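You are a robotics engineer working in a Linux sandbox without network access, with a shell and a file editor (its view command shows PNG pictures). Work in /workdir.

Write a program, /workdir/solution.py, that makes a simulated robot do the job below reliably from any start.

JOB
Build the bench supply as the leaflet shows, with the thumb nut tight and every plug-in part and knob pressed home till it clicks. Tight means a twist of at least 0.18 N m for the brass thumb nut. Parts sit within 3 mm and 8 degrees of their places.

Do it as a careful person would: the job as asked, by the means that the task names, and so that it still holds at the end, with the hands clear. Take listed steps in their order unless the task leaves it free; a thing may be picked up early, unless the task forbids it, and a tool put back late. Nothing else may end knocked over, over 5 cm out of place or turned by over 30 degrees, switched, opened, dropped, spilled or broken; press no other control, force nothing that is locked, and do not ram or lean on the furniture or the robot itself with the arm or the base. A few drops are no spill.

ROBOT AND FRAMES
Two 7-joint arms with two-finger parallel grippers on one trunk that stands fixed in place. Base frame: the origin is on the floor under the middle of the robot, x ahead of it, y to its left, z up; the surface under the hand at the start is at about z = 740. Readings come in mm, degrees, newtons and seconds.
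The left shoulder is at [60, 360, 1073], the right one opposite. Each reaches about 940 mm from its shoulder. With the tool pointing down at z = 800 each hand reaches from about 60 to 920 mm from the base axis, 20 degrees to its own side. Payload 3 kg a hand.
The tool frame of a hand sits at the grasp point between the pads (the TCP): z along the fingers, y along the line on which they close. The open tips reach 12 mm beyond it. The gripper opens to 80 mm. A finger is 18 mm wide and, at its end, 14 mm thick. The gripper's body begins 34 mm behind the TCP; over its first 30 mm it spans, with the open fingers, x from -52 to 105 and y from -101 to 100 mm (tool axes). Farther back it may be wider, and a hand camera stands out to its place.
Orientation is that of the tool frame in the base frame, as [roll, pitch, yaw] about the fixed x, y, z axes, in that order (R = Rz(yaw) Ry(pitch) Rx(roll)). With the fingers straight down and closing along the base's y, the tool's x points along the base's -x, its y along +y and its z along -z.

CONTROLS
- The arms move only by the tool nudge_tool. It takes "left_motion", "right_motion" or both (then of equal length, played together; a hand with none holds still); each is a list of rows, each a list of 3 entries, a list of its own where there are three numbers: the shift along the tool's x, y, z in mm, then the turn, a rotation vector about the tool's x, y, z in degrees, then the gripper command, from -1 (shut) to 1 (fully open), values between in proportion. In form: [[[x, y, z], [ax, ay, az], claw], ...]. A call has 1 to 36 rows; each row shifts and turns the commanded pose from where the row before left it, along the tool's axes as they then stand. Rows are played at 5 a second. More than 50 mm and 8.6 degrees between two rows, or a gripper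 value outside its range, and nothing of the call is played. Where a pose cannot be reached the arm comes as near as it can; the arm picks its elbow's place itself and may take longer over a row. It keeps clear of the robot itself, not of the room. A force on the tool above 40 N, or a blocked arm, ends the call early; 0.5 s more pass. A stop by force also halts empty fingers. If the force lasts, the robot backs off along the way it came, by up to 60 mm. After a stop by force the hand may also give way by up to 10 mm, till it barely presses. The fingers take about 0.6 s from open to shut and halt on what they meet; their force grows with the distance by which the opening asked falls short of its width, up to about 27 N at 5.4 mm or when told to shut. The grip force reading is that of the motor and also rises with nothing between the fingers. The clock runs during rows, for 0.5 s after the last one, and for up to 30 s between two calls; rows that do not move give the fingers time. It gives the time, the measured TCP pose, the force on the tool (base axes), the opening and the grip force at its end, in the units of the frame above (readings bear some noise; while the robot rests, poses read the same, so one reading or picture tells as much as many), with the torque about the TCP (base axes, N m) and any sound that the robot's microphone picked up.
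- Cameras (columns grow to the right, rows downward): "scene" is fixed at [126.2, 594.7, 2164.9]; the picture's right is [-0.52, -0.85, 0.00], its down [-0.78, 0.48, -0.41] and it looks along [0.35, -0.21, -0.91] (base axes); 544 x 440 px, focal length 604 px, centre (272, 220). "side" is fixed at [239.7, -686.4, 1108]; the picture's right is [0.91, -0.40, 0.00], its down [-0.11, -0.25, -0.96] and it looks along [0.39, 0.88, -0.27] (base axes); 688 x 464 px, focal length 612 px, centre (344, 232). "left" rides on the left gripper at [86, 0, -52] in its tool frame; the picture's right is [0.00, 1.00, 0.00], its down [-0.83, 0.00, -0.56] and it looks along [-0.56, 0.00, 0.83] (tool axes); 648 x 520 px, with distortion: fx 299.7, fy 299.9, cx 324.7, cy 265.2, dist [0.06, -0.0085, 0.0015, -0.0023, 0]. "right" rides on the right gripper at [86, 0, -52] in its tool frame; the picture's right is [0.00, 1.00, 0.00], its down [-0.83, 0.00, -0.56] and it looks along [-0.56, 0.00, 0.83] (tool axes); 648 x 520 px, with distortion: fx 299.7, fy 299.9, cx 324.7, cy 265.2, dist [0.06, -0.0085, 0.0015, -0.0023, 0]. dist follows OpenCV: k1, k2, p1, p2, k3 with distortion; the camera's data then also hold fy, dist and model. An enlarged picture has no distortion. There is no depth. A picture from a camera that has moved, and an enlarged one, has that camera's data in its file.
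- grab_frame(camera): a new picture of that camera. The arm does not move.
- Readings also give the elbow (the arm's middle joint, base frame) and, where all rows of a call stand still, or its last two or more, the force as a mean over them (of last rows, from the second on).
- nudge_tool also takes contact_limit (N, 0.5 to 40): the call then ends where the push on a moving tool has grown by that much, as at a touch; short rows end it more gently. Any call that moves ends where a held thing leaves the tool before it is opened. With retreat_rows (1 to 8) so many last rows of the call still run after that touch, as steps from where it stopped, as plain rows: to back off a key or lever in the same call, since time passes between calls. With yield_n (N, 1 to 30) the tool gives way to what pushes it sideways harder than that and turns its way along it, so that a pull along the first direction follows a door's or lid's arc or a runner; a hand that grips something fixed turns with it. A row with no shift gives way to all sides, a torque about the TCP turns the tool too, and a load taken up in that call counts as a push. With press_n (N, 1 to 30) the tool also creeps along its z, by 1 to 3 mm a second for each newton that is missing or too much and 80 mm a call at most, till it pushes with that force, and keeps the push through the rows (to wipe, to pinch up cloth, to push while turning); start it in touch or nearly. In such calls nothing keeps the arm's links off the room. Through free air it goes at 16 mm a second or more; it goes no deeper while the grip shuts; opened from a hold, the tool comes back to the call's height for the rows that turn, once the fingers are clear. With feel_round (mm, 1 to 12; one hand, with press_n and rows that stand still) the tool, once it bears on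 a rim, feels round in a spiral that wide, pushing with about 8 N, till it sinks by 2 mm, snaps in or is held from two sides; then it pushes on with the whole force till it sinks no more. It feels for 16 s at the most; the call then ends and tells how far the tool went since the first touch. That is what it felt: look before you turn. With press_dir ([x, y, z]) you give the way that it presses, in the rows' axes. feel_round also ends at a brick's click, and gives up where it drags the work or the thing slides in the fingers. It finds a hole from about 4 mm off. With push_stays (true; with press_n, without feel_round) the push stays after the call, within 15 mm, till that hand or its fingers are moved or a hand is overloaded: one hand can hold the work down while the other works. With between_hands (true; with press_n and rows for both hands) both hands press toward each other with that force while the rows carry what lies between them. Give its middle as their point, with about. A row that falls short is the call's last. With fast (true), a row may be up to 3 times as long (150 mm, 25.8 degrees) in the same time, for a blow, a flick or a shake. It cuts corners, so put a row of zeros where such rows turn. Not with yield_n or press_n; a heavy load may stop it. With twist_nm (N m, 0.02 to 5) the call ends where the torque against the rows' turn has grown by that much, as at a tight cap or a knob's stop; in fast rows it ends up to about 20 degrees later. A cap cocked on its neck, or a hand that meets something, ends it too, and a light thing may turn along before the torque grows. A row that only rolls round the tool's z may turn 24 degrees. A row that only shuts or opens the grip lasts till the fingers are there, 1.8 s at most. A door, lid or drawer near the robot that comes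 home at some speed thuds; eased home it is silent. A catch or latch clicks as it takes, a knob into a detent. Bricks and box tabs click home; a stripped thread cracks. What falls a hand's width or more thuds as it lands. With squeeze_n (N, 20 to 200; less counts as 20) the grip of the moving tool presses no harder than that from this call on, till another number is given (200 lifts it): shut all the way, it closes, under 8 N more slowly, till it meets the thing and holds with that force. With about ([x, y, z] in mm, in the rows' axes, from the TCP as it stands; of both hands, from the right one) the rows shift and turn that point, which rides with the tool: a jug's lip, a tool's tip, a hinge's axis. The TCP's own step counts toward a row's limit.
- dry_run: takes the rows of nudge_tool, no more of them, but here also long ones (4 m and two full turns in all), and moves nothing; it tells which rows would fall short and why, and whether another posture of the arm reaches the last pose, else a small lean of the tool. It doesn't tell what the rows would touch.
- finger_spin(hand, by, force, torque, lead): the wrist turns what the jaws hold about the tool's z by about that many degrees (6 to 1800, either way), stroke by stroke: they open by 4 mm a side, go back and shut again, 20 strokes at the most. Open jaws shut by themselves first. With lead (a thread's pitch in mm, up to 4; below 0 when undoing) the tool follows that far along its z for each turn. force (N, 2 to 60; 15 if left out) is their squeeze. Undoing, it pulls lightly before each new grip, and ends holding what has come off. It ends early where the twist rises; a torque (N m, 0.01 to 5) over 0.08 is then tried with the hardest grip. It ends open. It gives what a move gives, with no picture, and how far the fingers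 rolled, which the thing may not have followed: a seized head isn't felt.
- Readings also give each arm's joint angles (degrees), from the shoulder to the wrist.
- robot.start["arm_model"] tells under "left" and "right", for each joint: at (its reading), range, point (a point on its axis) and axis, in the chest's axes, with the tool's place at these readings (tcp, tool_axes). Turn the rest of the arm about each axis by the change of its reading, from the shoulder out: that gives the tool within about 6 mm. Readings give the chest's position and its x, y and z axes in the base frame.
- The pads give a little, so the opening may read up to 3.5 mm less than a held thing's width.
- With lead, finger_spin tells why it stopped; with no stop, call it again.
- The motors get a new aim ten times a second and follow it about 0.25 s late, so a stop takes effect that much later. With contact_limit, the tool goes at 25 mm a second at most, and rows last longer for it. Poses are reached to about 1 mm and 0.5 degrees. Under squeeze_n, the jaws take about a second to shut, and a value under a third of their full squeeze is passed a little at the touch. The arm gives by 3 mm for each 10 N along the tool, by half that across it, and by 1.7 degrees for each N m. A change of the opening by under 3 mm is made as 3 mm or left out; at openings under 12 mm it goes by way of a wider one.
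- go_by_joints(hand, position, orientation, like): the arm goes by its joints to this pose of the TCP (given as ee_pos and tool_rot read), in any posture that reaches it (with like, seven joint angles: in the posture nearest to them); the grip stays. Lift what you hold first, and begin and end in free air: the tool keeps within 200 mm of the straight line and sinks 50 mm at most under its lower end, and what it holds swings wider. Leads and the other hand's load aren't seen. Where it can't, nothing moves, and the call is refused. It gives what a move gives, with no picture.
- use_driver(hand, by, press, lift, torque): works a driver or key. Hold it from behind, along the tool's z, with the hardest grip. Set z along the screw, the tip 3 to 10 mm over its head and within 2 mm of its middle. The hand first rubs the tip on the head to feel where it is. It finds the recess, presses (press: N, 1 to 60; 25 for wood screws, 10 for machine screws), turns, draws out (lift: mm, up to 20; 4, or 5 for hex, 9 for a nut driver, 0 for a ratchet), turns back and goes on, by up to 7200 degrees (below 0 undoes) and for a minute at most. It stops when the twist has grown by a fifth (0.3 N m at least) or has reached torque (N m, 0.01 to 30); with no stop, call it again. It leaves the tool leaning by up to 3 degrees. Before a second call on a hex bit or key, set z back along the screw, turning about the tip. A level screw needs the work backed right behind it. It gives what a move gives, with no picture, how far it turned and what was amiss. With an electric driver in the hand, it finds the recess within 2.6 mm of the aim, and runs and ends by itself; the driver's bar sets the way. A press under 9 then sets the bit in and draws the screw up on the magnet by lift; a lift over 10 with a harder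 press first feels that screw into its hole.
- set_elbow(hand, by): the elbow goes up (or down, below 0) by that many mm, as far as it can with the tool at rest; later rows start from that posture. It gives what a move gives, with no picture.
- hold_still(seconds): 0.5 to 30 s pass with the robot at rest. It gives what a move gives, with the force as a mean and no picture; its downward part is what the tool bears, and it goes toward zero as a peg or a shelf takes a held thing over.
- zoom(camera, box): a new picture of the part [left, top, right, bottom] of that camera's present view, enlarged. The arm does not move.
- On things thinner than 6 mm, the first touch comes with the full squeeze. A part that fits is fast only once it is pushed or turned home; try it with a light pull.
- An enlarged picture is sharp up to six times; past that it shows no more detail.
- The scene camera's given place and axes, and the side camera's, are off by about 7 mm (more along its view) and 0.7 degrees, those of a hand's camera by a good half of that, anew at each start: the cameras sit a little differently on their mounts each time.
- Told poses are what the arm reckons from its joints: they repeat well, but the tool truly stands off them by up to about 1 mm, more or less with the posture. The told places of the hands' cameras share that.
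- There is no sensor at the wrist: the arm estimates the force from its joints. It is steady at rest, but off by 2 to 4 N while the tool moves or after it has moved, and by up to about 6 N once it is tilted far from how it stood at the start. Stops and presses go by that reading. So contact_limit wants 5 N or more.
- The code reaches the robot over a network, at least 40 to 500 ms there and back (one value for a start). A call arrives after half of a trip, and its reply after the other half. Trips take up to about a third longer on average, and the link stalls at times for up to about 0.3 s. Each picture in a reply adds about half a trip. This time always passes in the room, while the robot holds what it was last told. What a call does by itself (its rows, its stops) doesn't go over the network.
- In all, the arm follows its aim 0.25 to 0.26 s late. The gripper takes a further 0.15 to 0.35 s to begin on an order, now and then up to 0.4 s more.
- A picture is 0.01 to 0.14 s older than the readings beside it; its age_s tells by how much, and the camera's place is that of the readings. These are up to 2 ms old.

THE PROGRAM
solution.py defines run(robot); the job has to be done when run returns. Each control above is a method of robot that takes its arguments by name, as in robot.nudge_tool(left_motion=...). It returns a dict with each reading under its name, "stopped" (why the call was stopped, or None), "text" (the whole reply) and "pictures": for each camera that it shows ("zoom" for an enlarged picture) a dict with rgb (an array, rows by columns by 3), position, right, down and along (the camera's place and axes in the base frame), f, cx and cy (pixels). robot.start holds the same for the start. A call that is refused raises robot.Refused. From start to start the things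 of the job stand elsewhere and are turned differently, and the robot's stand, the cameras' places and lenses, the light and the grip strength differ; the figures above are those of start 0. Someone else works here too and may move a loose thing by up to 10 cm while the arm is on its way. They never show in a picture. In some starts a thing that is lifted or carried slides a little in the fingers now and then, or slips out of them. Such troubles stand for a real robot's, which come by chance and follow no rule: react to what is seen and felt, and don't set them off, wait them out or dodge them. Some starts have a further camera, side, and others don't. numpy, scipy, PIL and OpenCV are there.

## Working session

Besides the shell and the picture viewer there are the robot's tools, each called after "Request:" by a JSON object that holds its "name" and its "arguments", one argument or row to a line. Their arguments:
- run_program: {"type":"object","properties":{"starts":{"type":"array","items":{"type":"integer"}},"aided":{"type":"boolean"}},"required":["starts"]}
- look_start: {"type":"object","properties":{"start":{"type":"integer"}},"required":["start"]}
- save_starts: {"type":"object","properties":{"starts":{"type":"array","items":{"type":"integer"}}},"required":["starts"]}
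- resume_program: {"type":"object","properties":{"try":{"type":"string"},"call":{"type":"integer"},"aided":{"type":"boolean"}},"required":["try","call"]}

Start 0 reads:
t: 0.0
left_ee_pos: [473.2, 421.9, 1045.6]
left_tool_rot: [-180.0, 0.0, -180.0]
left_wrist_force: [0.0, 0.0, 0.0]
left_moment: [0.0, 0.0, 0.0]
left_opening: 79.9
left_grasp_force: 0.1
left_joint angles: [-11.6, -20.8, 2.9, 144.6, 1.3, 56.2, -9.5]
left_elbow: [25.9, 349.2, 1397.8]
right_ee_pos: [546.2, -14.6, 1021.4]
right_tool_rot: [-180.0, 0.0, 180.0]
right_wrist_force: [0.0, 0.0, 0.0]
right_moment: [0.0, 0.0, 0.0]
right_opening: 79.9
right_grasp_force: 0.1
right_joint angles: [30.2, 11.0, 5.4, 111.9, -1.2, 57.1, 36.2]
right_elbow: [178.0, -282.0, 1367.0]
chest position: [-0.1, 0.1, 1073.2]
chest axes: [[1.0, 0.0004, 0.0], [-0.0004, 1.0, 0.0], [0.0, 0.0, 1.0]]
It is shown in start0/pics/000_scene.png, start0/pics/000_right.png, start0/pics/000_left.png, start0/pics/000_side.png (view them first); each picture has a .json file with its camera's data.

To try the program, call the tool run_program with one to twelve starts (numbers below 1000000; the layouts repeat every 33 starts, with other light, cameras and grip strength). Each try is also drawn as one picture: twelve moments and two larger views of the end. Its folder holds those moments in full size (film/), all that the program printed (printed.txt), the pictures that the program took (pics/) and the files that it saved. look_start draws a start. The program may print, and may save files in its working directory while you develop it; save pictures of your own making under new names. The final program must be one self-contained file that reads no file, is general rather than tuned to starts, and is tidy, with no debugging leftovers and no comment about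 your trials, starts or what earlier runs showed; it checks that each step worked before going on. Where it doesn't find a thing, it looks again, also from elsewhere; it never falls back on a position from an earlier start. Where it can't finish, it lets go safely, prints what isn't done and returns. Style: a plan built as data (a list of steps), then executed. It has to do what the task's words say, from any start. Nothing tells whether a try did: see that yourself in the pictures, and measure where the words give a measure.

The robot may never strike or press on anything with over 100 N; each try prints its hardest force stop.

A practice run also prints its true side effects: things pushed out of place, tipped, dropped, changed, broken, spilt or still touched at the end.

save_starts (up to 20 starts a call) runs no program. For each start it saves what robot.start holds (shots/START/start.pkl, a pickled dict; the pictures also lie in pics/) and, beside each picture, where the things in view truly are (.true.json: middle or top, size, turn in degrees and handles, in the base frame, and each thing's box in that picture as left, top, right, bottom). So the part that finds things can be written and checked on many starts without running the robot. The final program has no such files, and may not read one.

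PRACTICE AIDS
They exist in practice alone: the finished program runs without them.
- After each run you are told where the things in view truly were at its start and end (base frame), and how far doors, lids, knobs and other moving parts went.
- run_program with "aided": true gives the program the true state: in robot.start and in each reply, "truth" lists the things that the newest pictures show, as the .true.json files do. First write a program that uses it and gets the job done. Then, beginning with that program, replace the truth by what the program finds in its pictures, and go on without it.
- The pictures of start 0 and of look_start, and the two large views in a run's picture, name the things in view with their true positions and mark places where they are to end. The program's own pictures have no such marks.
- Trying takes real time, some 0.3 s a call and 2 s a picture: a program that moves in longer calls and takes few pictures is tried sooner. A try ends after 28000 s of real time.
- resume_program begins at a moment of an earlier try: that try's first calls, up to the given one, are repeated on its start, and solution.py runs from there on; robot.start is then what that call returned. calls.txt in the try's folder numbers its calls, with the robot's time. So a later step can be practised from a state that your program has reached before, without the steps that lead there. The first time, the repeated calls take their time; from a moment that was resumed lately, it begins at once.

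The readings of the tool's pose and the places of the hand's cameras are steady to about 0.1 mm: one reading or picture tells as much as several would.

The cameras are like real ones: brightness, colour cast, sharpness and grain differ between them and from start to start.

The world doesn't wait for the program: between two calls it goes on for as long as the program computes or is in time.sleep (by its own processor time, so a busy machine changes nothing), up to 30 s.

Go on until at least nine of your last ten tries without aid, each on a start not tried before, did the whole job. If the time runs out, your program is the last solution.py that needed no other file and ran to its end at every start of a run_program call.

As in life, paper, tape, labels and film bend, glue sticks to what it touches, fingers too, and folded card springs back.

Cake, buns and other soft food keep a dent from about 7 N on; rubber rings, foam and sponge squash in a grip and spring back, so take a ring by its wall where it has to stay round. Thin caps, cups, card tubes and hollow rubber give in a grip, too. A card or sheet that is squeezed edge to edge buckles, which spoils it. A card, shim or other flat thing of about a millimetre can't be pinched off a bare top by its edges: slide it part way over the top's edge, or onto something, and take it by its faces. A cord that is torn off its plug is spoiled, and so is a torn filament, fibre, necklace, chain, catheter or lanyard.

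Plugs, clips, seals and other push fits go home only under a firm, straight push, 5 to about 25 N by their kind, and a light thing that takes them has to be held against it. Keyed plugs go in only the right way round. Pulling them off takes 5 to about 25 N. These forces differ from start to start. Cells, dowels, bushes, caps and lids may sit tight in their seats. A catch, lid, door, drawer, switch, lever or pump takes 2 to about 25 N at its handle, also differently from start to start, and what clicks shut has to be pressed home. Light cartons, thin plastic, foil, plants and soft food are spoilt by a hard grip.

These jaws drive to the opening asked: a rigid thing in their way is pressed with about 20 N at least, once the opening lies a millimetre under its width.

```bash
cd /workdir; ls -laR . | head -50; cat start0/pics/*.json; nproc; free -g; python3 -c "import cv2, scipy, numpy; print(cv2.__version__, scipy.__version__, numpy.__version__)"
```

```text
.:
total 16
drwxr-xr-x  4 agent agent 4096 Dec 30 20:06 .
drwxr-xr-x 22 root  root  4096 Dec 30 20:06 ..
drwxr-xr-x  2 agent agent 4096 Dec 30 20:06 pics
drwxr-xr-x  3 agent agent 4096 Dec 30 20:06 start0

./pics:
total 8
drwxr-xr-x 2 agent agent 4096 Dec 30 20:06 .
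drwxr-xr-x 4 agent agent 4096 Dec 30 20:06 ..

./start0:
total 12
drwxr-xr-x 3 agent agent 4096 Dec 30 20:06 .
drwxr-xr-x 4 agent agent 4096 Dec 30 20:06 ..
drwxr-xr-x 2 agent agent 4096 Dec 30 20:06 pics

./start0/pics:
total 1796
drwxr-xr-x 2 agent agent   4096 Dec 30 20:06 .
drwxr-xr-x 3 agent agent   4096 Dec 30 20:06 ..
-rw-r--r-- 1 agent agent    269 Jan  1  1970 000_left.json
-rw-r--r-- 1 agent agent 402762 Jan  1  1970 000_left.png
-rw-r--r-- 1 agent agent    269 Jan  1  1970 000_right.json
-rw-r--r-- 1 agent agent 518851 Jan  1  1970 000_right.png
-rw-r--r-- 1 agent agent    197 Jan  1  1970 000_scene.json
-rw-r--r-- 1 agent agent 392238 Jan  1  1970 000_scene.png
-rw-r--r-- 1 agent agent    196 Jan  1  1970 000_side.json
-rw-r--r-- 1 agent agent 493107 Jan  1  1970 000_side.png
{"position": [387.2, 422.6, 1098.6], "right": [0.0003, 1.0, 0.0012], "down": [0.8263, -0.0009, 0.5632], "along": [0.5632, 0.0009, -0.8263], "f": 299.7, "cx": 324.7, "cy": 265.2, "fy": 299.9, "dist": [0.06, -0.0085, 0.0015, -0.0023, 0], "model": "radial", "age_s": 0.08}{"position": [460.0, -14.4, 1072.5], "right": [0.0009, 1.0, 0.001], "down": [0.8267, -0.0013, 0.5627], "along": [0.5627, 0.0003, -0.8267], "f": 299.7, "cx": 324.7, "cy": 265.2, "fy": 299.9, "dist": [0.06, -0.0085, 0.0015, -0.0023, 0], "model": "radial", "age_s": 0.098}{"position": [126.2, 594.7, 2164.9], "right": [-0.5211, -0.8535, 0.0], "down": [-0.7783, 0.4752, -0.4104], "along": [0.3503, -0.2139, -0.9119], "f": 604.4, "cx": 272.0, "cy": 220.0, "age_s": 0.091}{"position": [239.7, -686.4, 1108.0], "right": [0.9148, -0.404, 0.0], "down": [-0.1085, -0.2457, -0.9633], "along": [0.3891, 0.8812, -0.2686], "f": 612.5, "cx": 344.0, "cy": 232.0, "age_s": 0.098}2
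               total        used        free      shared  buff/cache   available
Mem:               3           0           3           0           0           3
Swap:              0           0           0
4.12.0 1.16.1 2.3.5
```

View /workdir/start0/pics/000_scene.png

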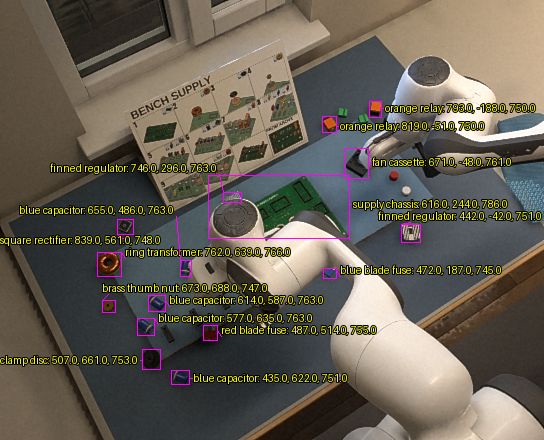

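View /workdir/start0/pics/000_right.png

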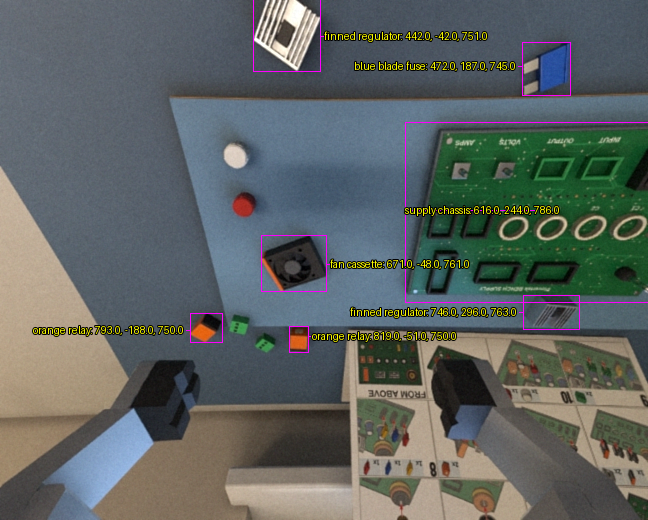

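View /workdir/start0/pics/000_left.png

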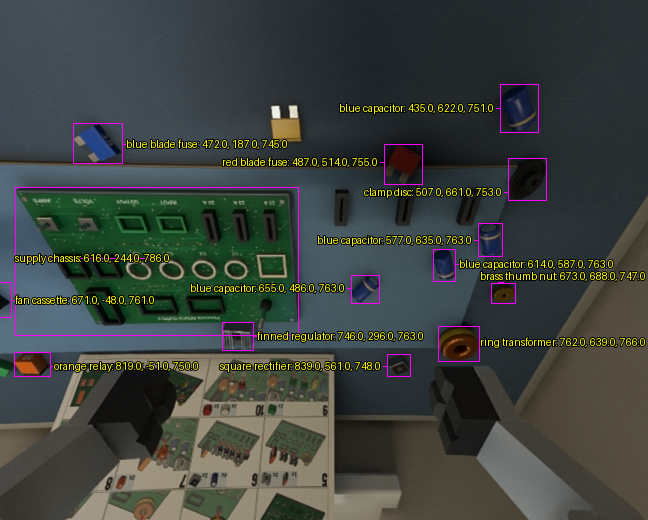

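View /workdir/start0/pics/000_side.png

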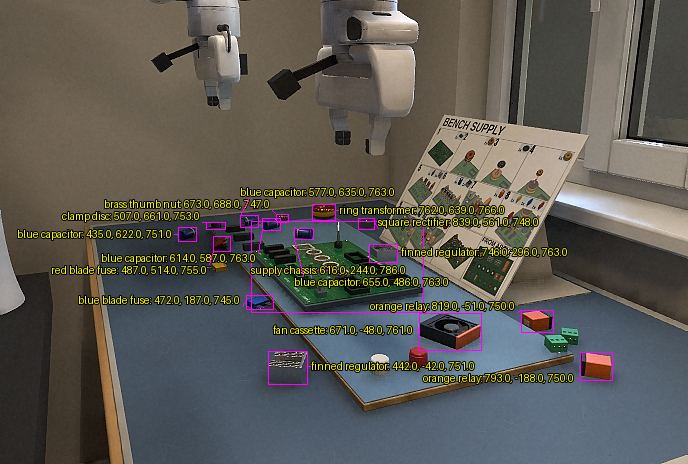

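Request:
{"name": "save_starts", "arguments": {
  "starts": [0,1,2,3,4,5,6,7,8,9,10,11]
}}

```text
shots/0: start.pkl, pics/000_scene.true.json, pics/000_right.true.json, pics/000_left.true.json, pics/000_side.true.json
shots/1: start.pkl, pics/000_scene.true.json, pics/000_right.true.json, pics/000_left.true.json, pics/000_side.true.json
shots/2: start.pkl, pics/000_scene.true.json, pics/000_right.true.json, pics/000_left.true.json, pics/000_side.true.json
shots/3: start.pkl, pics/000_scene.true.json, pics/000_right.true.json, pics/000_left.true.json, pics/000_side.true.json
shots/4: start.pkl, pics/000_scene.true.json, pics/000_right.true.json, pics/000_left.true.json, pics/000_side.true.json
shots/5: start.pkl, pics/000_scene.true.json, pics/000_right.true.json, pics/000_left.true.json, pics/000_side.true.json
shots/6: start.pkl, pics/000_scene.true.json, pics/000_right.true.json, pics/000_left.true.json, pics/000_side.true.json
shots/7: start.pkl, pics/000_scene.true.json, pics/000_right.true.json, pics/000_left.true.json, pics/000_side.true.json
shots/8: start.pkl, pics/000_scene.true.json, pics/000_right.true.json, pics/000_left.true.json, pics/000_side.true.json
shots/9: start.pkl, pics/000_scene.true.json, pics/000_right.true.json, pics/000_left.true.json, pics/000_side.true.json
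shots/10: start.pkl, pics/000_scene.true.json, pics/000_right.true.json, pics/000_left.true.json, pics/000_side.true.json
shots/11: start.pkl, pics/000_scene.true.json, pics/000_right.true.json, pics/000_left.true.json, pics/000_side.true.json
```

Request:
{"name": "look_start", "arguments": {
  "start": 1
}}

```text
t: 0.0
left_ee_pos: [443.8, 363.4, 1017.5]
left_tool_rot: [180.0, 0.0, -180.0]
left_wrist_force: [0.0, 0.0, 0.0]
left_moment: [0.0, 0.0, 0.0]
left_opening: 79.9
left_grasp_force: 0.0
left_joint angles: [-4.1, -25.0, 3.6, 152.7, 1.9, 52.3, -2.0]
left_elbow: [2.0, 351.0, 1393.9]
right_ee_pos: [611.3, 6.2, 1018.3]
right_tool_rot: [180.0, 0.0, 179.8]
right_wrist_force: [0.0, 0.0, 0.0]
right_moment: [0.0, 0.0, 0.0]
right_opening: 79.9
right_grasp_force: 0.1
right_joint angles: [29.8, 22.4, 4.4, 95.9, -1.9, 61.8, 34.9]
right_elbow: [227.1, -257.1, 1334.0]
chest position: [0.2, -0.1, 1073.0]
chest axes: [[1.0, 0.0, 0.0], [0.0, 1.0, 0.0], [0.0, 0.0, 1.0]]
pictures: runs/002_start1/pics/000_scene.png, runs/002_start1/pics/000_right.png, runs/002_start1/pics/000_left.png, runs/002_start1/pics/000_side.png
```

```bash
cd /workdir; ls shots/0 shots/0/pics; cat shots/0/pics/000_scene.true.json; echo; cat shots/0/pics/000_right.true.json; python3 -c "
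import pickle
s=pickle.load(open('shots/0/start.pkl','rb'))
for k,v in s.items():
    if k!='pictures': print(k, v)
    else:
        for c,p in v.items(): print(c,{kk:(vv if kk!='rgb' else vv.shape) for kk,vv in p.items()})
"
```

```text
shots/0:
pics
start.pkl

shots/0/pics:
000_left.json
000_left.png
000_left.true.json
000_right.json
000_right.png
000_right.true.json
000_scene.json
000_scene.png
000_scene.true.json
000_side.json
000_side.png
000_side.true.json
{"time_s": 0.0, "things": [{"name": "supply chassis", "centre": [616.0, 244.0, 786.0], "size": [292.0, 202.0, 68.0], "yaw": -90.0, "tilt": 0, "foot_top_z": [752.0, 820.0], "box": [208, 175, 349, 238]}, {"name": "ring transformer", "centre": [762.0, 639.0, 766.0], "size": [56.0, 56.0, 28.0], "yaw": -91.0, "tilt": 0, "foot_top_z": [752.0, 780.0], "box": [97, 252, 121, 276]}, {"name": "clamp disc", "centre": [507.0, 661.0, 753.0], "size": [46.0, 46.0, 12.0], "yaw": -36.0, "tilt": 18, "foot_top_z": [737.0, 769.0], "box": [142, 349, 160, 369]}, {"name": "brass thumb nut", "centre": [673.0, 688.0, 747.0], "size": [28.0, 28.0, 15.0], "yaw": -153.0, "tilt": 0, "foot_top_z": [740.0, 755.0], "box": [102, 300, 115, 312]}, {"name": "finned regulator", "centre": [746.0, 296.0, 763.0], "size": [40.0, 22.0, 40.0], "yaw": 84.0, "tilt": 90, "foot_top_z": [752.0, 774.0], "box": [223, 192, 241, 202]}, {"name": "finned regulator", "centre": [442.0, -42.0, 751.0], "size": [40.0, 22.0, 40.0], "yaw": -120.0, "tilt": 90, "foot_top_z": [740.0, 762.0], "box": [401, 224, 420, 242]}, {"name": "fan cassette", "centre": [671.0, -48.0, 761.0], "size": [18.0, 54.0, 64.0], "yaw": 102.0, "tilt": 90, "foot_top_z": [752.0, 770.0], "box": [345, 148, 368, 178]}, {"name": "square rectifier", "centre": [839.0, 561.0, 748.0], "size": [28.0, 28.0, 16.0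], "yaw": 34.0, "tilt": 0, "foot_top_z": [740.0, 756.0], "box": [117, 219, 133, 234]}, {"name": "blue capacitor", "centre": [577.0, 635.0, 763.0], "size": [22.0, 22.0, 36.0], "yaw": 113.0, "tilt": 90, "foot_top_z": [752.0, 774.0], "box": [137, 318, 154, 335]}, {"name": "blue capacitor", "centre": [435.0, 622.0, 751.0], "size": [22.0, 22.0, 36.0], "yaw": -53.0, "tilt": 90, "foot_top_z": [736.0, 766.0], "box": [171, 370, 189, 384]}, {"name": "blue capacitor", "centre": [614.0, 587.0, 763.0], "size": [22.0, 22.0, 36.0], "yaw": 114.0, "tilt": 90, "foot_top_z": [749.0, 777.0], "box": [148, 295, 165, 311]}, {"name": "blue capacitor", "centre": [655.0, 486.0, 763.0], "size": [22.0, 22.0, 36.0], "yaw": -127.0, "tilt": 90, "foot_top_z": [751.0, 775.0], "box": [180, 260, 191, 276]}, {"name": "orange relay", "centre": [819.0, -51.0, 750.0], "size": [20.0, 26.0, 34.0], "yaw": -4.0, "tilt": 90, "foot_top_z": [740.0, 760.0], "box": [322, 116, 336, 132]}, {"name": "orange relay", "centre": [793.0, -188.0, 750.0], "size": [20.0, 26.0, 34.0], "yaw": 136.0, "tilt": 90, "foot_top_z": [740.0, 760.0], "box": [369, 101, 381, 117]}, {"name": "red blade fuse", "centre": [487.0, 514.0, 755.0], "size": [10.0, 30.0, 32.0], "yaw": -180.0, "tilt": 117, "foot_top_z": [740.0, 770.0], "box": [203, 325, 217, 340]}, {"name": "blue blade fuse", "centre": [472.0, 187.0, 745.0], "size": [10.0, 30.0, 32.0], "yaw": -68.0, "tilt": 88, "foot_top_z": [739.0, 750.0], "box": [323, 268, 336, 278]}]}
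{"time_s": 0.0, "things": [{"name": "supply chassis", "centre": [616.0, 244.0, 786.0], "size": [292.0, 202.0, 68.0], "yaw": -90.0, "tilt": 0, "foot_top_z": [752.0, 820.0], "box": [405, 122, 664, 302]}, {"name": "ring transformer", "centre": [762.0, 639.0, 766.0], "size": [56.0, 56.0, 28.0], "yaw": -91.0, "tilt": 0, "foot_top_z": [752.0, 780.0]}, {"name": "clamp disc", "centre": [507.0, 661.0, 753.0], "size": [46.0, 46.0, 12.0], "yaw": -36.0, "tilt": 18, "foot_top_z": [737.0, 769.0]}, {"name": "brass thumb nut", "centre": [673.0, 688.0, 747.0], "size": [28.0, 28.0, 15.0], "yaw": -153.0, "tilt": 0, "foot_top_z": [740.0, 755.0]}, {"name": "finned regulator", "centre": [746.0, 296.0, 763.0], "size": [40.0, 22.0, 40.0], "yaw": 84.0, "tilt": 90, "foot_top_z": [752.0, 774.0], "box": [523, 295, 579, 329]}, {"name": "finned regulator", "centre": [442.0, -42.0, 751.0], "size": [40.0, 22.0, 40.0], "yaw": -120.0, "tilt": 90, "foot_top_z": [740.0, 762.0], "box": [253, -3, 320, 71]}, {"name": "fan cassette", "centre": [671.0, -48.0, 761.0], "size": [18.0, 54.0, 64.0], "yaw": 102.0, "tilt": 90, "foot_top_z": [752.0, 770.0], "box": [261, 235, 326, 291]}, {"name": "square rectifier", "centre": [839.0, 561.0, 748.0], "size": [28.0, 28.0, 16.0], "yaw": 34.0, "tilt": 0, "foot_top_z": [740.0, 756.0]}, {"name": "blue capacitor", "centre": [577.0, 635.0, 763.0], "size": [22.0, 22.0, 36.0], "yaw": 113.0, "tilt": 90, "foot_top_z": [752.0, 774.0]}, {"name": "blue capacitor", "centre": [435.0, 622.0, 751.0], "size": [22.0, 22.0, 36.0], "yaw": -53.0, "tilt": 90, "foot_top_z": [736.0, 766.0]}, {"name": "blue capacitor", "centre": [614.0, 587.0, 763.0], "size": [22.0, 22.0, 36.0], "yaw": 114.0, "tilt": 90, "foot_top_z": [749.0, 777.0]}, {"name": "blue capacitor", "centre": [655.0, 486.0, 763.0], "size":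 [22.0, 22.0, 36.0], "yaw": -127.0, "tilt": 90, "foot_top_z": [751.0, 775.0]}, {"name": "orange relay", "centre": [819.0, -51.0, 750.0], "size": [20.0, 26.0, 34.0], "yaw": -4.0, "tilt": 90, "foot_top_z": [740.0, 760.0], "box": [289, 326, 308, 352]}, {"name": "orange relay", "centre": [793.0, -188.0, 750.0], "size": [20.0, 26.0, 34.0], "yaw": 136.0, "tilt": 90, "foot_top_z": [740.0, 760.0], "box": [190, 313, 222, 342]}, {"name": "red blade fuse", "centre": [487.0, 514.0, 755.0], "size": [10.0, 30.0, 32.0], "yaw": -180.0, "tilt": 117, "foot_top_z": [740.0, 770.0]}, {"name": "blue blade fuse", "centre": [472.0, 187.0, 745.0], "size": [10.0, 30.0, 32.0], "yaw": -68.0, "tilt": 88, "foot_top_z": [739.0, 750.0], "box": [522, 42, 570, 95]}]}stopped None
text t: 0.0
left_ee_pos: [473.2, 421.9, 1045.6]
left_tool_rot: [-180.0, 0.0, -180.0]
left_wrist_force: [0.0, 0.0, 0.0]
left_moment: [0.0, 0.0, 0.0]
left_opening: 79.9
left_grasp_force: 0.1
left_joint angles: [-11.6, -20.8, 2.9, 144.6, 1.3, 56.2, -9.5]
left_elbow: [25.9, 349.2, 1397.8]
right_ee_pos: [546.2, -14.6, 1021.4]
right_tool_rot: [-180.0, 0.0, 180.0]
right_wrist_force: [0.0, 0.0, 0.0]
right_moment: [0.0, 0.0, 0.0]
right_opening: 79.9
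right_grasp_force: 0.1
right_joint angles: [30.2, 11.0, 5.4, 111.9, -1.2, 57.1, 36.2]
right_elbow: [178.0, -282.0, 1367.0]
chest position: [-0.1, 0.1, 1073.2]
chest axes: [[1.0, 0.0004, 0.0], [-0.0004, 1.0, 0.0], [0.0, 0.0, 1.0]]
t 0.0
left_ee_pos [473.2, 421.9, 1045.6]
left_tool_rot [-180.0, 0.0, -180.0]
left_wrist_force [0.0, 0.0, 0.0]
left_moment [0.0, 0.0, 0.0]
left_opening 79.9
left_grasp_force 0.1
left_joint angles [-11.6, -20.8, 2.9, 144.6, 1.3, 56.2, -9.5]
left_elbow [25.9, 349.2, 1397.8]
right_ee_pos [546.2, -14.6, 1021.4]
right_tool_rot [-180.0, 0.0, 180.0]
right_wrist_force [0.0, 0.0, 0.0]
right_moment [0.0, 0.0, 0.0]
right_opening 79.9
right_grasp_force 0.1
right_joint angles [30.2, 11.0, 5.4, 111.9, -1.2, 57.1, 36.2]
right_elbow [178.0, -282.0, 1367.0]
chest position [-0.1, 0.1, 1073.2]
chest axes [[1.0, 0.0004, 0.0], [-0.0004, 1.0, 0.0], [0.0, 0.0, 1.0]]
scene {'position': array([ 126.2,  594.7, 2164.9]), 'right': array([-0.5211, -0.8535,  0.    ]), 'down': array([-0.7783,  0.4752, -0.4104]), 'along': array([ 0.3503, -0.2139, -0.9119]), 'f': 604.4, 'cx': 272.0, 'cy': 220.0, 'age_s': 0.091, 'rgb': (440, 544, 3)}
right {'position': array([ 460. ,  -14.4, 1072.5]), 'right': array([9.e-04, 1.e+00, 1.e-03]), 'down': array([ 0.8267, -0.0013,  0.5627]), 'along': array([ 5.627e-01,  3.000e-04, -8.267e-01]), 'f': 299.7, 'cx': 324.7, 'cy': 265.2, 'fy': 299.9, 'dist': array([ 0.06  , -0.0085,  0.0015, -0.0023,  0.    ]), 'model': 'radial', 'age_s': 0.098, 'rgb': (520, 648, 3)}
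left {'position': array([ 387.2,  422.6, 1098.6]), 'right': array([3.0e-04, 1.0e+00, 1.2e-03]), 'down': array([ 0.8263, -0.0009,  0.5632]), 'along': array([ 0.5632,  0.0009, -0.8263]), 'f': 299.7, 'cx': 324.7, 'cy': 265.2, 'fy': 299.9, 'dist': array([ 0.06  , -0.0085,  0.0015, -0.0023,  0.    ]), 'model': 'radial', 'age_s': 0.08, 'rgb': (520, 648, 3)}
side {'position': array([ 239.7, -686.4, 1108. ]), 'right': array([ 0.9148, -0.404 ,  0.    ]), 'down': array([-0.1085, -0.2457, -0.9633]), 'along': array([ 0.3891,  0.8812, -0.2686]), 'f': 612.5, 'cx': 344.0, 'cy': 232.0, 'age_s': 0.098, 'rgb': (464, 688, 3)}
arm_model {'left': {'at': [-11.56, -20.79, 2.94, 144.61, 1.26, 56.15, -9.48], 'range': [[-164.0, 164.0], [-99.0, 99.0], [-164.0, 164.0], [6.0, 174.0], [-164.0, 164.0], [-33.0, 179.0], [-209.0, 119.0]], 'point': [[60.0, 360.0, 0.0], [60.0, 360.0, 0.0], [-49.9, 337.5, 295.4], [26.4, 348.8, 324.7], [386.6, 407.3, 179.4], [386.6, 407.3, 179.4], [473.4, 421.8, 72.4]], 'axis': [[0.0, 0.0, -1.0], [-0.2003, 0.9797, 0.0], [0.3478, 0.0711, -0.9349], [-0.153, 0.9881, 0.0182], [-0.8193, -0.1372, 0.5568], [-0.1651, 0.9863, 0.0], [-0.0003, 0.0, 1.0]], 'slides': [False, False, False, False, False, False, False], 'tcp': [473.4, 421.8, -27.6], 'tool_axes': [[-1.0, -0.0004, -0.0003], [-0.0004, 1.0, 0.0], [0.0003, 0.0, -1.0]]}, 'right': {'at': [30.25, 11.01, 5.4, 111.91, -1.22, 57.14, 36.22], 'range': [[-164.0, 164.0], [-99.0, 99.0], [-164.0, 164.0], [6.0, 174.0], [-164.0, 164.0], [-33.0, 179.0], [-209.0, 119.0]], 'point': [[60.0, -360.0, 0.0], [60.0, -360.0, 0.0], [112.1, -329.6, 310.2], [177.9, -282.3, 294.5], [475.3, -66.7, 155.4], [475.3, -66.7, 155.4], [546.2, -14.7, 48.3]], 'axis': [[0.0, 0.0, 1.0], [-0.5038, 0.8638, 0.0], [0.165, 0.0962, 0.9816], [-0.5813, 0.8135, 0.018], [0.6776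, 0.4962, -0.5428], [-0.5908, 0.8069, 0.0001], [-0.0002, 0.0, -1.0]], 'slides': [False, False, False, False, False, False, False], 'tcp': [546.2, -14.7, -51.7], 'tool_axes': [[-1.0, 0.0002, 0.0002], [0.0002, 1.0, 0.0], [-0.0002, 0.0, -1.0]]}}
```

View /workdir/runs/002_start1/pics/000_scene.png

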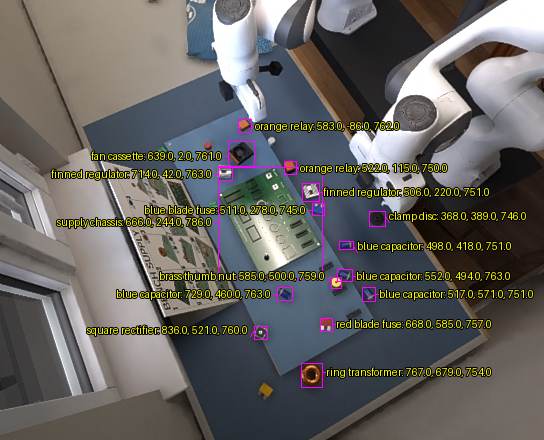

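```bash
cd /workdir; cat > solution.py <<'EOF'
import numpy as np, cv2, pickle
from scipy.spatial.transform import Rotation as Rot

def pose(r, h):
    return np.array(r[h+'_ee_pos'], float), Rot.from_euler('xyz', r[h+'_tool_rot'], degrees=True).as_matrix()

def rows_to(p0, R0, p1, R1, g, step=40, ang=8):
    rv = Rot.from_matrix(R0.T @ R1).as_rotvec()
    n = int(max(1, np.ceil(np.linalg.norm(p1-p0)/step), np.ceil(np.degrees(np.linalg.norm(rv))/ang)))
    rows = []
    R = R0
    for i in range(n):
        rows.append([list(R.T @ (p1-p0)/n), list(np.degrees(rv)/n), g])
        R = R @ Rot.from_rotvec(rv/n).as_matrix()
    return rows

def run(robot):
    r = robot.start
    print(r.keys())
    def go(h, p, R):
        nonlocal r
        p0, R0 = pose(r, h)
        r = robot.nudge_tool(**{h+'_motion': rows_to(p0, R0, np.array(p, float), R, 1.0)})
        print(r['text']); print({k: (v if k not in ('pictures','text') else list(v) if k=='pictures' else '') for k, v in r.items()})
    D = np.diag([-1., 1, -1])
    go('right', [500, -250, 1020], D)
    go('left', [640, 230, 1000], Rot.from_euler('y', -25, degrees=True).as_matrix() @ D)
    z = robot.grab_frame(camera='left')
    print(z['text'])
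    for box in ([100, 60, 325, 240], [325, 60, 550, 240], [100, 200, 325, 380], [325, 200, 550, 380]):
        z = robot.zoom(camera='left', box=box)
        print(z['text'], {k: (v if k != 'rgb' else v.shape) for k, v in z['pictures']['zoom'].items()})
    go('left', [600, 244, 900], D)
    z = robot.zoom(camera='left', box=[80, 40, 560, 400])
    z = robot.zoom(camera='side', box=[380, 100, 600, 300])
EOF
```

```text
(no output)
```

Request:
{"name": "run_program", "arguments": {
  "starts": [0],
  "aided": true
}}

```text
start 0: the program ran to its end; ended at 8 s after 10 calls; force stops 0; side effects: none; picture: runs/003_start0/film.png
truly, at the start (base frame, mm): supply chassis middle [616.0, 244.0, 786.0], turned -90.0 degrees; ring transformer middle [762.0, 639.0, 766.0], turned -91.0 degrees; clamp disc middle [507.0, 661.0, 753.0], turned -36.0 degrees; brass thumb nut middle [673.0, 688.0, 747.0], turned -153.0 degrees; finned regulator middle [746.0, 296.0, 763.0], turned 84.0 degrees; finned regulator middle [442.0, -42.0, 751.0], turned -120.0 degrees; fan cassette middle [671.0, -48.0, 761.0], turned 102.0 degrees; square rectifier middle [839.0, 561.0, 748.0], turned 34.0 degrees; blue capacitor middle [577.0, 635.0, 763.0], turned 113.0 degrees; blue capacitor middle [435.0, 622.0, 751.0], turned -53.0 degrees; blue capacitor middle [614.0, 587.0, 763.0], turned 114.0 degrees; blue capacitor middle [655.0, 486.0, 763.0], turned -127.0 degrees; orange relay middle [819.0, -51.0, 750.0], turned -4.0 degrees; orange relay middle [793.0, -188.0, 750.0], turned 136.0 degrees; red blade fuse middle [487.0, 514.0, 755.0], turned -180.0 degrees; blue blade fuse middle [472.0, 187.0, 745.0], turned -68.0 degrees
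truly, at the end (base frame, mm): supply chassis middle [616.0, 244.0, 786.0], turned -90.0 degrees; ring transformer middle [762.0, 639.0, 766.0], turned -91.0 degrees; clamp disc middle [507.0, 661.0, 753.0], turned -36.0 degrees; brass thumb nut middle [673.0, 688.0, 747.0], turned -153.0 degrees; finned regulator middle [746.0, 296.0, 763.0], turned 84.0 degrees; finned regulator middle [442.0, -42.0, 751.0], turned -120.0 degrees; fan cassette middle [671.0, -48.0, 761.0], turned 102.0 degrees; square rectifier middle [839.0, 561.0, 748.0], turned 34.0 degrees; blue capacitor middle [577.0, 635.0, 763.0], turned 113.0 degrees; blue capacitor middle [435.0, 622.0, 751.0], turned -53.0 degrees; blue capacitor middle [614.0, 587.0, 763.0], turned 114.0 degrees; blue capacitor middle [655.0, 486.0, 763.0], turned -127.0 degrees; orange relay middle [819.0, -51.0, 750.0], turned -4.0 degrees; orange relay middle [793.0, -188.0, 750.0], turned 136.0 degrees; red blade fuse middle [487.0, 514.0, 755.0], turned -180.0 degrees; blue blade fuse middle [472.0, 187.0, 745.0], turned -68.0 degrees
tool's z of": [260.0, -110.0], 'chest position': [-0.4, -0.0, 1073.2], 'chest axes': [[1.0, 0.0, 0.0003], [0.0, 1.0, 0.0001], [-0.0003, -0.0001, 1.0]], 'truth': [{'name': 'supply chassis', 'centre': [616.0, 244.0, 786.0], 'size': [292.0, 202.0, 68.0], 'yaw': -90.0, 'tilt': 0, 'foot_top_z': [752.0, 820.0]}, {'name': 'ring transformer', 'centre': [762.0, 639.0, 766.0], 'size': [56.0, 56.0, 28.0], 'yaw': -91.0, 'tilt': 0, 'foot_top_z': [752.0, 780.0]}, {'name': 'clamp disc', 'centre': [507.0, 661.0, 753.0], 'size': [46.0, 46.0, 12.0], 'yaw': -36.0, 'tilt': 18, 'foot_top_z': [737.0, 769.0]}, {'name': 'brass thumb nut', 'centre': [673.0, 688.0, 747.0], 'size': [28.0, 28.0, 15.0], 'yaw': -153.0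, 'tilt': 0, 'foot_top_z': [740.0, 755.0]}, {'name': 'finned regulator', 'centre': [746.0, 296.0, 763.0], 'size': [40.0, 22.0, 40.0], 'yaw': 84.0, 'tilt': 90, 'foot_top_z': [752.0, 774.0]}, {'name': 'finned regulator', 'centre': [442.0, -42.0, 751.0], 'size': [40.0, 22.0, 40.0], 'yaw': -120.0, 'tilt': 90, 'foot_top_z': [740.0, 762.0]}, {'name': 'fan cassette', 'centre': [671.0, -48.0, 761.0], 'size': [18.0, 54.0, 64.0], 'yaw': 102.0, 'tilt': 90, 'foot_top_z': [752.0, 770.0]}, {'name': 'square rectifier', 'centre': [839.0, 561.0, 748.0], 'size': [28.0, 28.0, 16.0], 'yaw': 34.0, 'tilt': 0, 'foot_top_z': [740.0, 756.0]}, {'name': 'blue capacitor', 'centre': [577.0, 635.0, 763.0], 'size': [22.0, 22.0, 36.0], 'yaw': 113.0, 'tilt': 90, 'foot_top_z': [752.0, 774.0]}, {'name': 'blue capacitor', 'centre': [435.0, 622.0, 751.0], 'size': [22.0, 22.0, 36.0], 'yaw': -53.0, 'tilt': 90, 'foot_top_z': [736.0, 766.0]}, {'name': 'blue capacitor', 'centre': [614.0, 587.0, 763.0], 'size': [22.0, 22.0, 36.0], 'yaw': 114.0, 'tilt': 90, 'foot_top_z': [749.0, 777.0]}, {'name': 'blue capacitor', 'centre': [655.0, 486.0, 763.0], 'size': [22.0, 22.0, 36.0], 'yaw': -127.0, 'tilt': 90, 'foot_top_z': [751.0, 775.0]}, {'name': 'orange relay', 'centre': [819.0, -51.0, 750.0], 'size': [20.0, 26.0, 34.0], 'yaw': -4.0, 'tilt': 90, 'foot_top_z': [740.0, 760.0]}, {'name': 'orange relay', 'centre': [793.0, -188.0, 750.0], 'size': [20.0, 26.0, 34.0], 'yaw': 136.0, 'tilt': 90, 'foot_top_z': [740.0, 760.0]}, {'name': 'red blade fuse', 'centre': [487.0, 514.0, 755.0], 'size': [10.0, 30.0, 32.0], 'yaw': -180.0, 'tilt': 117, 'foot_top_z': [740.0, 770.0]}, {'name': 'blue blade fuse', 'centre': [472.0, 187.0, 745.0], 'size': [10.0, 30.0, 32.0], 'yaw': -68.0, 'tilt': 88, 'foot_top_z': [739.0, 750.0]}], 'pictures': []}
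```

```bash
cd /workdir; ls -R runs/003_start0; cut -c1-600 runs/003_start0/printed.txt | head -120; cat runs/003_start0/calls.txt
```

```text
runs/003_start0:
calls.txt
film
film.png
pics
printed.txt
solution.py

runs/003_start0/film:
00_0s.png
01_0s.png
02_0s.png
03_5s.png
04_5s.png
05_5s.png
06_5s.png
07_5s.png
08_5s.png
09_8s.png
10_8s.png
11_8s.png

runs/003_start0/pics:
000_left.json
000_left.png
000_right.json
000_right.png
000_scene.json
000_scene.png
000_side.json
000_side.png
003_left.json
003_left.png
004_zoom.json
004_zoom.png
006_zoom.json
006_zoom.png
007_zoom.json
007_zoom.png
008_zoom.json
008_zoom.png
010_zoom.json
010_zoom.png
011_zoom.json
011_zoom.png
dict_keys(['stopped', 'text', 't', 'left_ee_pos', 'left_tool_rot', 'left_wrist_force', 'left_moment', 'left_opening', 'left_grasp_force', 'left_joint angles', 'left_elbow', 'right_ee_pos', 'right_tool_rot', 'right_wrist_force', 'right_moment', 'right_opening', 'right_grasp_force', 'right_joint angles', 'right_elbow', 'chest position', 'chest axes', 'truth', 'pictures', 'arm_model'])
t: 1.8
left_ee_pos: [473.1, 421.9, 1045.5]
left_tool_rot: [-180.0, 0.0, -179.9]
left_wrist_force: [0.5, 1.3, 0.6]
left_moment: [-0.18, 0.09, -0.02]
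left_opening: 79.9
left_grasp_force: 0.0
left_joint angles: [-11.6, -20.9, 2.9, 144.6, 1.3, 56.2, -9.5]
left_elbow: [25.9, 349.2, 1397.8]
right_ee_pos: [500.0, -250.7, 1019.8]
right_tool_rot: [179.8, 0.0, -180.0]
right_wrist_force: [0.1, -0.2, -0.8]
right_moment: [-0.25, 0.03, 0.05]
right_opening: 79.9
right_grasp_force: 0.1
right_joint angles: [18.6, -12.6, -4.6, 140.7, -1.0, 51.7, 14.7]
right_elbow: [73.0, -363.0, 1399.0]
right joints allow a turn about the tool's z of: [110.0, -230.0]
chest position: [0.1, 0.3, 1073.2]
chest axes: [[1.0, -0.0001, -0.0002], [0.0001, 1.0, -0.0002], [0.0002, 0.0002, 1.0]]
{'stopped': None, 'text': '', 't': 1.8, 'left_ee_pos': [473.1, 421.9, 1045.5], 'left_tool_rot': [-180.0, 0.0, -179.9], 'left_wrist_force': [0.5, 1.3, 0.6], 'left_moment': [-0.18, 0.09, -0.02], 'left_opening': 79.9, 'left_grasp_force': 0.0, 'left_joint angles': [-11.6, -20.9, 2.9, 144.6, 1.3, 56.2, -9.5], 'left_elbow': [25.9, 349.2, 1397.8], 'right_ee_pos': [500.0, -250.7, 1019.8], 'right_tool_rot': [179.8, 0.0, -180.0], 'right_wrist_force': [0.1, -0.2, -0.8], 'right_moment': [-0.25, 0.03, 0.05], 'right_opening': 79.9, 'right_grasp_force': 0.1, 'right_joint angles': [18.6, -12.6, -4.6, 140.7, -
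t: 4.8
left_ee_pos: [640.5, 230.5, 999.5]
left_tool_rot: [179.9, 25.1, 180.0]
left_wrist_force: [-0.9, -0.5, 0.1]
left_moment: [-0.03, 0.02, 0.12]
left_opening: 79.9
left_grasp_force: 0.1
left_joint angles: [-4.0, 5.4, 15.9, 132.1, -19.9, 19.2, 29.0]
left_elbow: [170.1, 345.0, 1380.0]
right_ee_pos: [500.0, -249.9, 1020.1]
right_tool_rot: [-180.0, 0.0, -180.0]
right_wrist_force: [-0.9, 0.8, -0.2]
right_moment: [-0.24, -0.32, 0.07]
right_opening: 79.9
right_grasp_force: 0.0
right_joint angles: [18.6, -12.5, -4.5, 140.5, -1.2, 51.9, 15.0]
right_elbow: [74.1, -361.8, 1399.0]
left joints allow a turn about the tool's z of: [240.0, -90.0]
chest position: [-0.1, 0.1, 1073.2]
chest axes: [[1.0, 0.0, 0.0], [0.0, 1.0, 0.0], [0.0, 0.0, 1.0]]
{'stopped': None, 'text': '', 't': 4.8, 'left_ee_pos': [640.5, 230.5, 999.5], 'left_tool_rot': [179.9, 25.1, 180.0], 'left_wrist_force': [-0.9, -0.5, 0.1], 'left_moment': [-0.03, 0.02, 0.12], 'left_opening': 79.9, 'left_grasp_force': 0.1, 'left_joint angles': [-4.0, 5.4, 15.9, 132.1, -19.9, 19.2, 29.0], 'left_elbow': [170.1, 345.0, 1380.0], 'right_ee_pos': [500.0, -249.9, 1020.1], 'right_tool_rot': [-180.0, 0.0, -180.0], 'right_wrist_force': [-0.9, 0.8, -0.2], 'right_moment': [-0.24, -0.32, 0.07], 'right_opening': 79.9, 'right_grasp_force': 0.0, 'right_joint angles': [18.6, -12.5, -4.5, 140.5,
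taken
2.95 times; it has an f, cx and cy of its own {'position': array([ 540.4,  231. , 1011.2]), 'right': array([0.0012, 1.    , 0.0026]), 'down': array([ 0.5101, -0.0028,  0.8601]), 'along': array([ 8.601e-01,  4.000e-04, -5.101e-01]), 'f': 885.3, 'cx': 643.9, 'cy': 592.4, 'age_s': 0.091, 'rgb': (520, 648, 3)}
2.95 times; it has an f, cx and cy of its own {'position': array([ 540.4,  231. , 1011.2]), 'right': array([0.0012, 1.    , 0.0026]), 'down': array([ 0.51  , -0.0029,  0.8601]), 'along': array([ 8.601e-01,  4.000e-04, -5.100e-01]), 'f': 884.7, 'cx': -1.1, 'cy': 592.3, 'age_s': 0.075, 'rgb': (520, 648, 3)}
2.91 times; it has an f, cx and cy of its own {'position': array([ 540.4,  231. , 1011.2]), 'right': array([0.0012, 1.    , 0.0027]), 'down': array([ 0.51  , -0.0029,  0.8601]), 'along': array([ 8.601e-01,  4.000e-04, -5.100e-01]), 'f': 871.9, 'cx': 639.2, 'cy': 189.2, 'age_s': 0.096, 'rgb': (520, 648, 3)}
2.91 times; it has an f, cx and cy of its own {'position': array([ 540.4,  231. , 1011.2]), 'right': array([0.0012, 1.    , 0.0027]), 'down': array([ 0.51  , -0.0029,  0.8601]), 'along': array([ 8.601e-01,  4.000e-04, -5.100e-01]), 'f': 871.9, 'cx': 3.8, 'cy': 189.2, 'age_s': 0.07, 'rgb': (520, 648, 3)}
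t: 7.4
left_ee_pos: [599.2, 243.8, 901.0]
left_tool_rot: [-179.9, -0.1, 179.9]
left_wrist_force: [0.9, 1.8, 0.6]
left_moment: [-0.16, 0.08, 0.0]
left_opening: 79.9
left_grasp_force: 0.0
left_joint angles: [-5.9, 15.6, 18.0, 126.6, -7.4, 38.9, 17.2]
left_elbow: [221.9, 351.1, 1356.0]
right_ee_pos: [499.8, -250.0, 1020.2]
right_tool_rot: [-180.0, 0.0, -180.0]
right_wrist_force: [-1.5, 0.9, -0.6]
right_moment: [-0.21, -0.35, 0.08]
right_opening: 79.9
right_grasp_force: 0.0
right_joint angles: [18.6, -12.5, -4.5, 140.6, -1.2, 51.9, 15.0]
right_elbow: [73.0, -362.1, 1398.9]
left joints allow a turn about the tool's z of: [260.0, -110.0]
chest position: [-0.4, -0.0, 1073.2]
chest axes: [[1.0, 0.0, 0.0003], [0.0, 1.0, 0.0001], [-0.0003, -0.0001, 1.0]]
{'stopped': None, 'text': '', 't': 7.4, 'left_ee_pos': [599.2, 243.8, 901.0], 'left_tool_rot': [-179.9, -0.1, 179.9], 'left_wrist_force': [0.9, 1.8, 0.6], 'left_moment': [-0.16, 0.08, 0.0], 'left_opening': 79.9, 'left_grasp_force': 0.0, 'left_joint angles': [-5.9, 15.6, 18.0, 126.6, -7.4, 38.9, 17.2], 'left_elbow': [221.9, 351.1, 1356.0], 'right_ee_pos': [499.8, -250.0, 1020.2], 'right_tool_rot': [-180.0, 0.0, -180.0], 'right_wrist_force': [-1.5, 0.9, -0.6], 'right_moment': [-0.21, -0.35, 0.08], 'right_opening': 79.9, 'right_grasp_force': 0.0, 'right_joint angles': [18.6, -12.5, -4.5, 140.6, -
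1 1.8 s nudge_tool
2 4.8 s nudge_tool
3 4.9 s grab_frame
4 5.2 s zoom
5 5.4 s zoom
6 5.6 s zoom
7 5.9 s zoom
8 7.4 s nudge_tool
9 7.6 s zoom
10 7.8 s zoom
```

View /workdir/runs/003_start0/film.png

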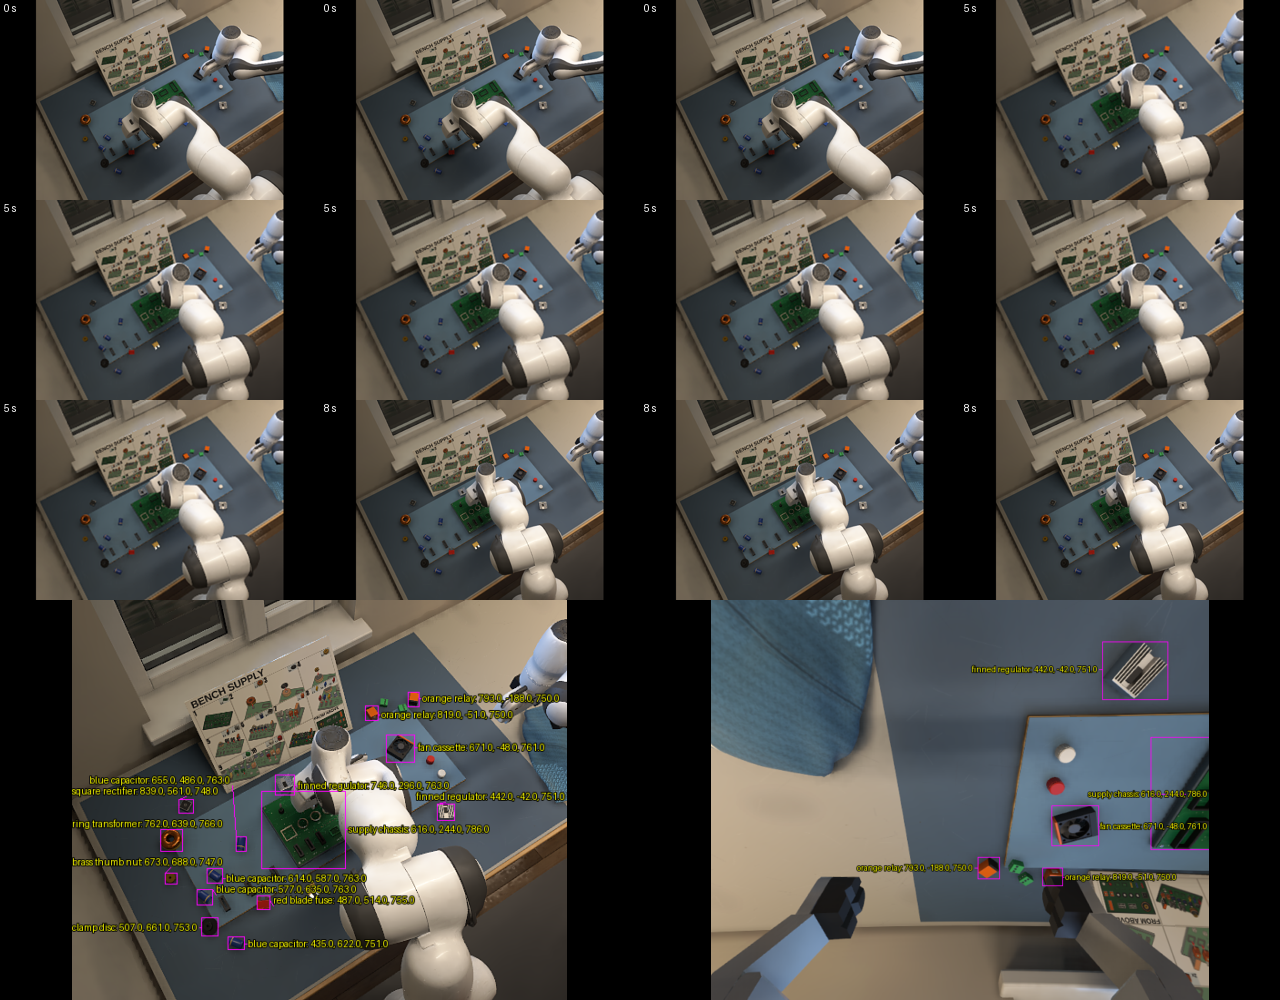

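```bash
cd /workdir; python3 -c "
from PIL import Image
import glob
fs=['004','006','007','008']
ims=[Image.open(f'runs/003_start0/pics/{f}_zoom.png').rotate(180) for f in fs]
W=Image.new('RGB',(1296,1040))
W.paste(ims[3],(0,0));W.paste(ims[2],(648,0));W.paste(ims[1],(0,520));W.paste(ims[0],(648,520))
W.save('pics/a.png')
"
```

```text
(no output)
```

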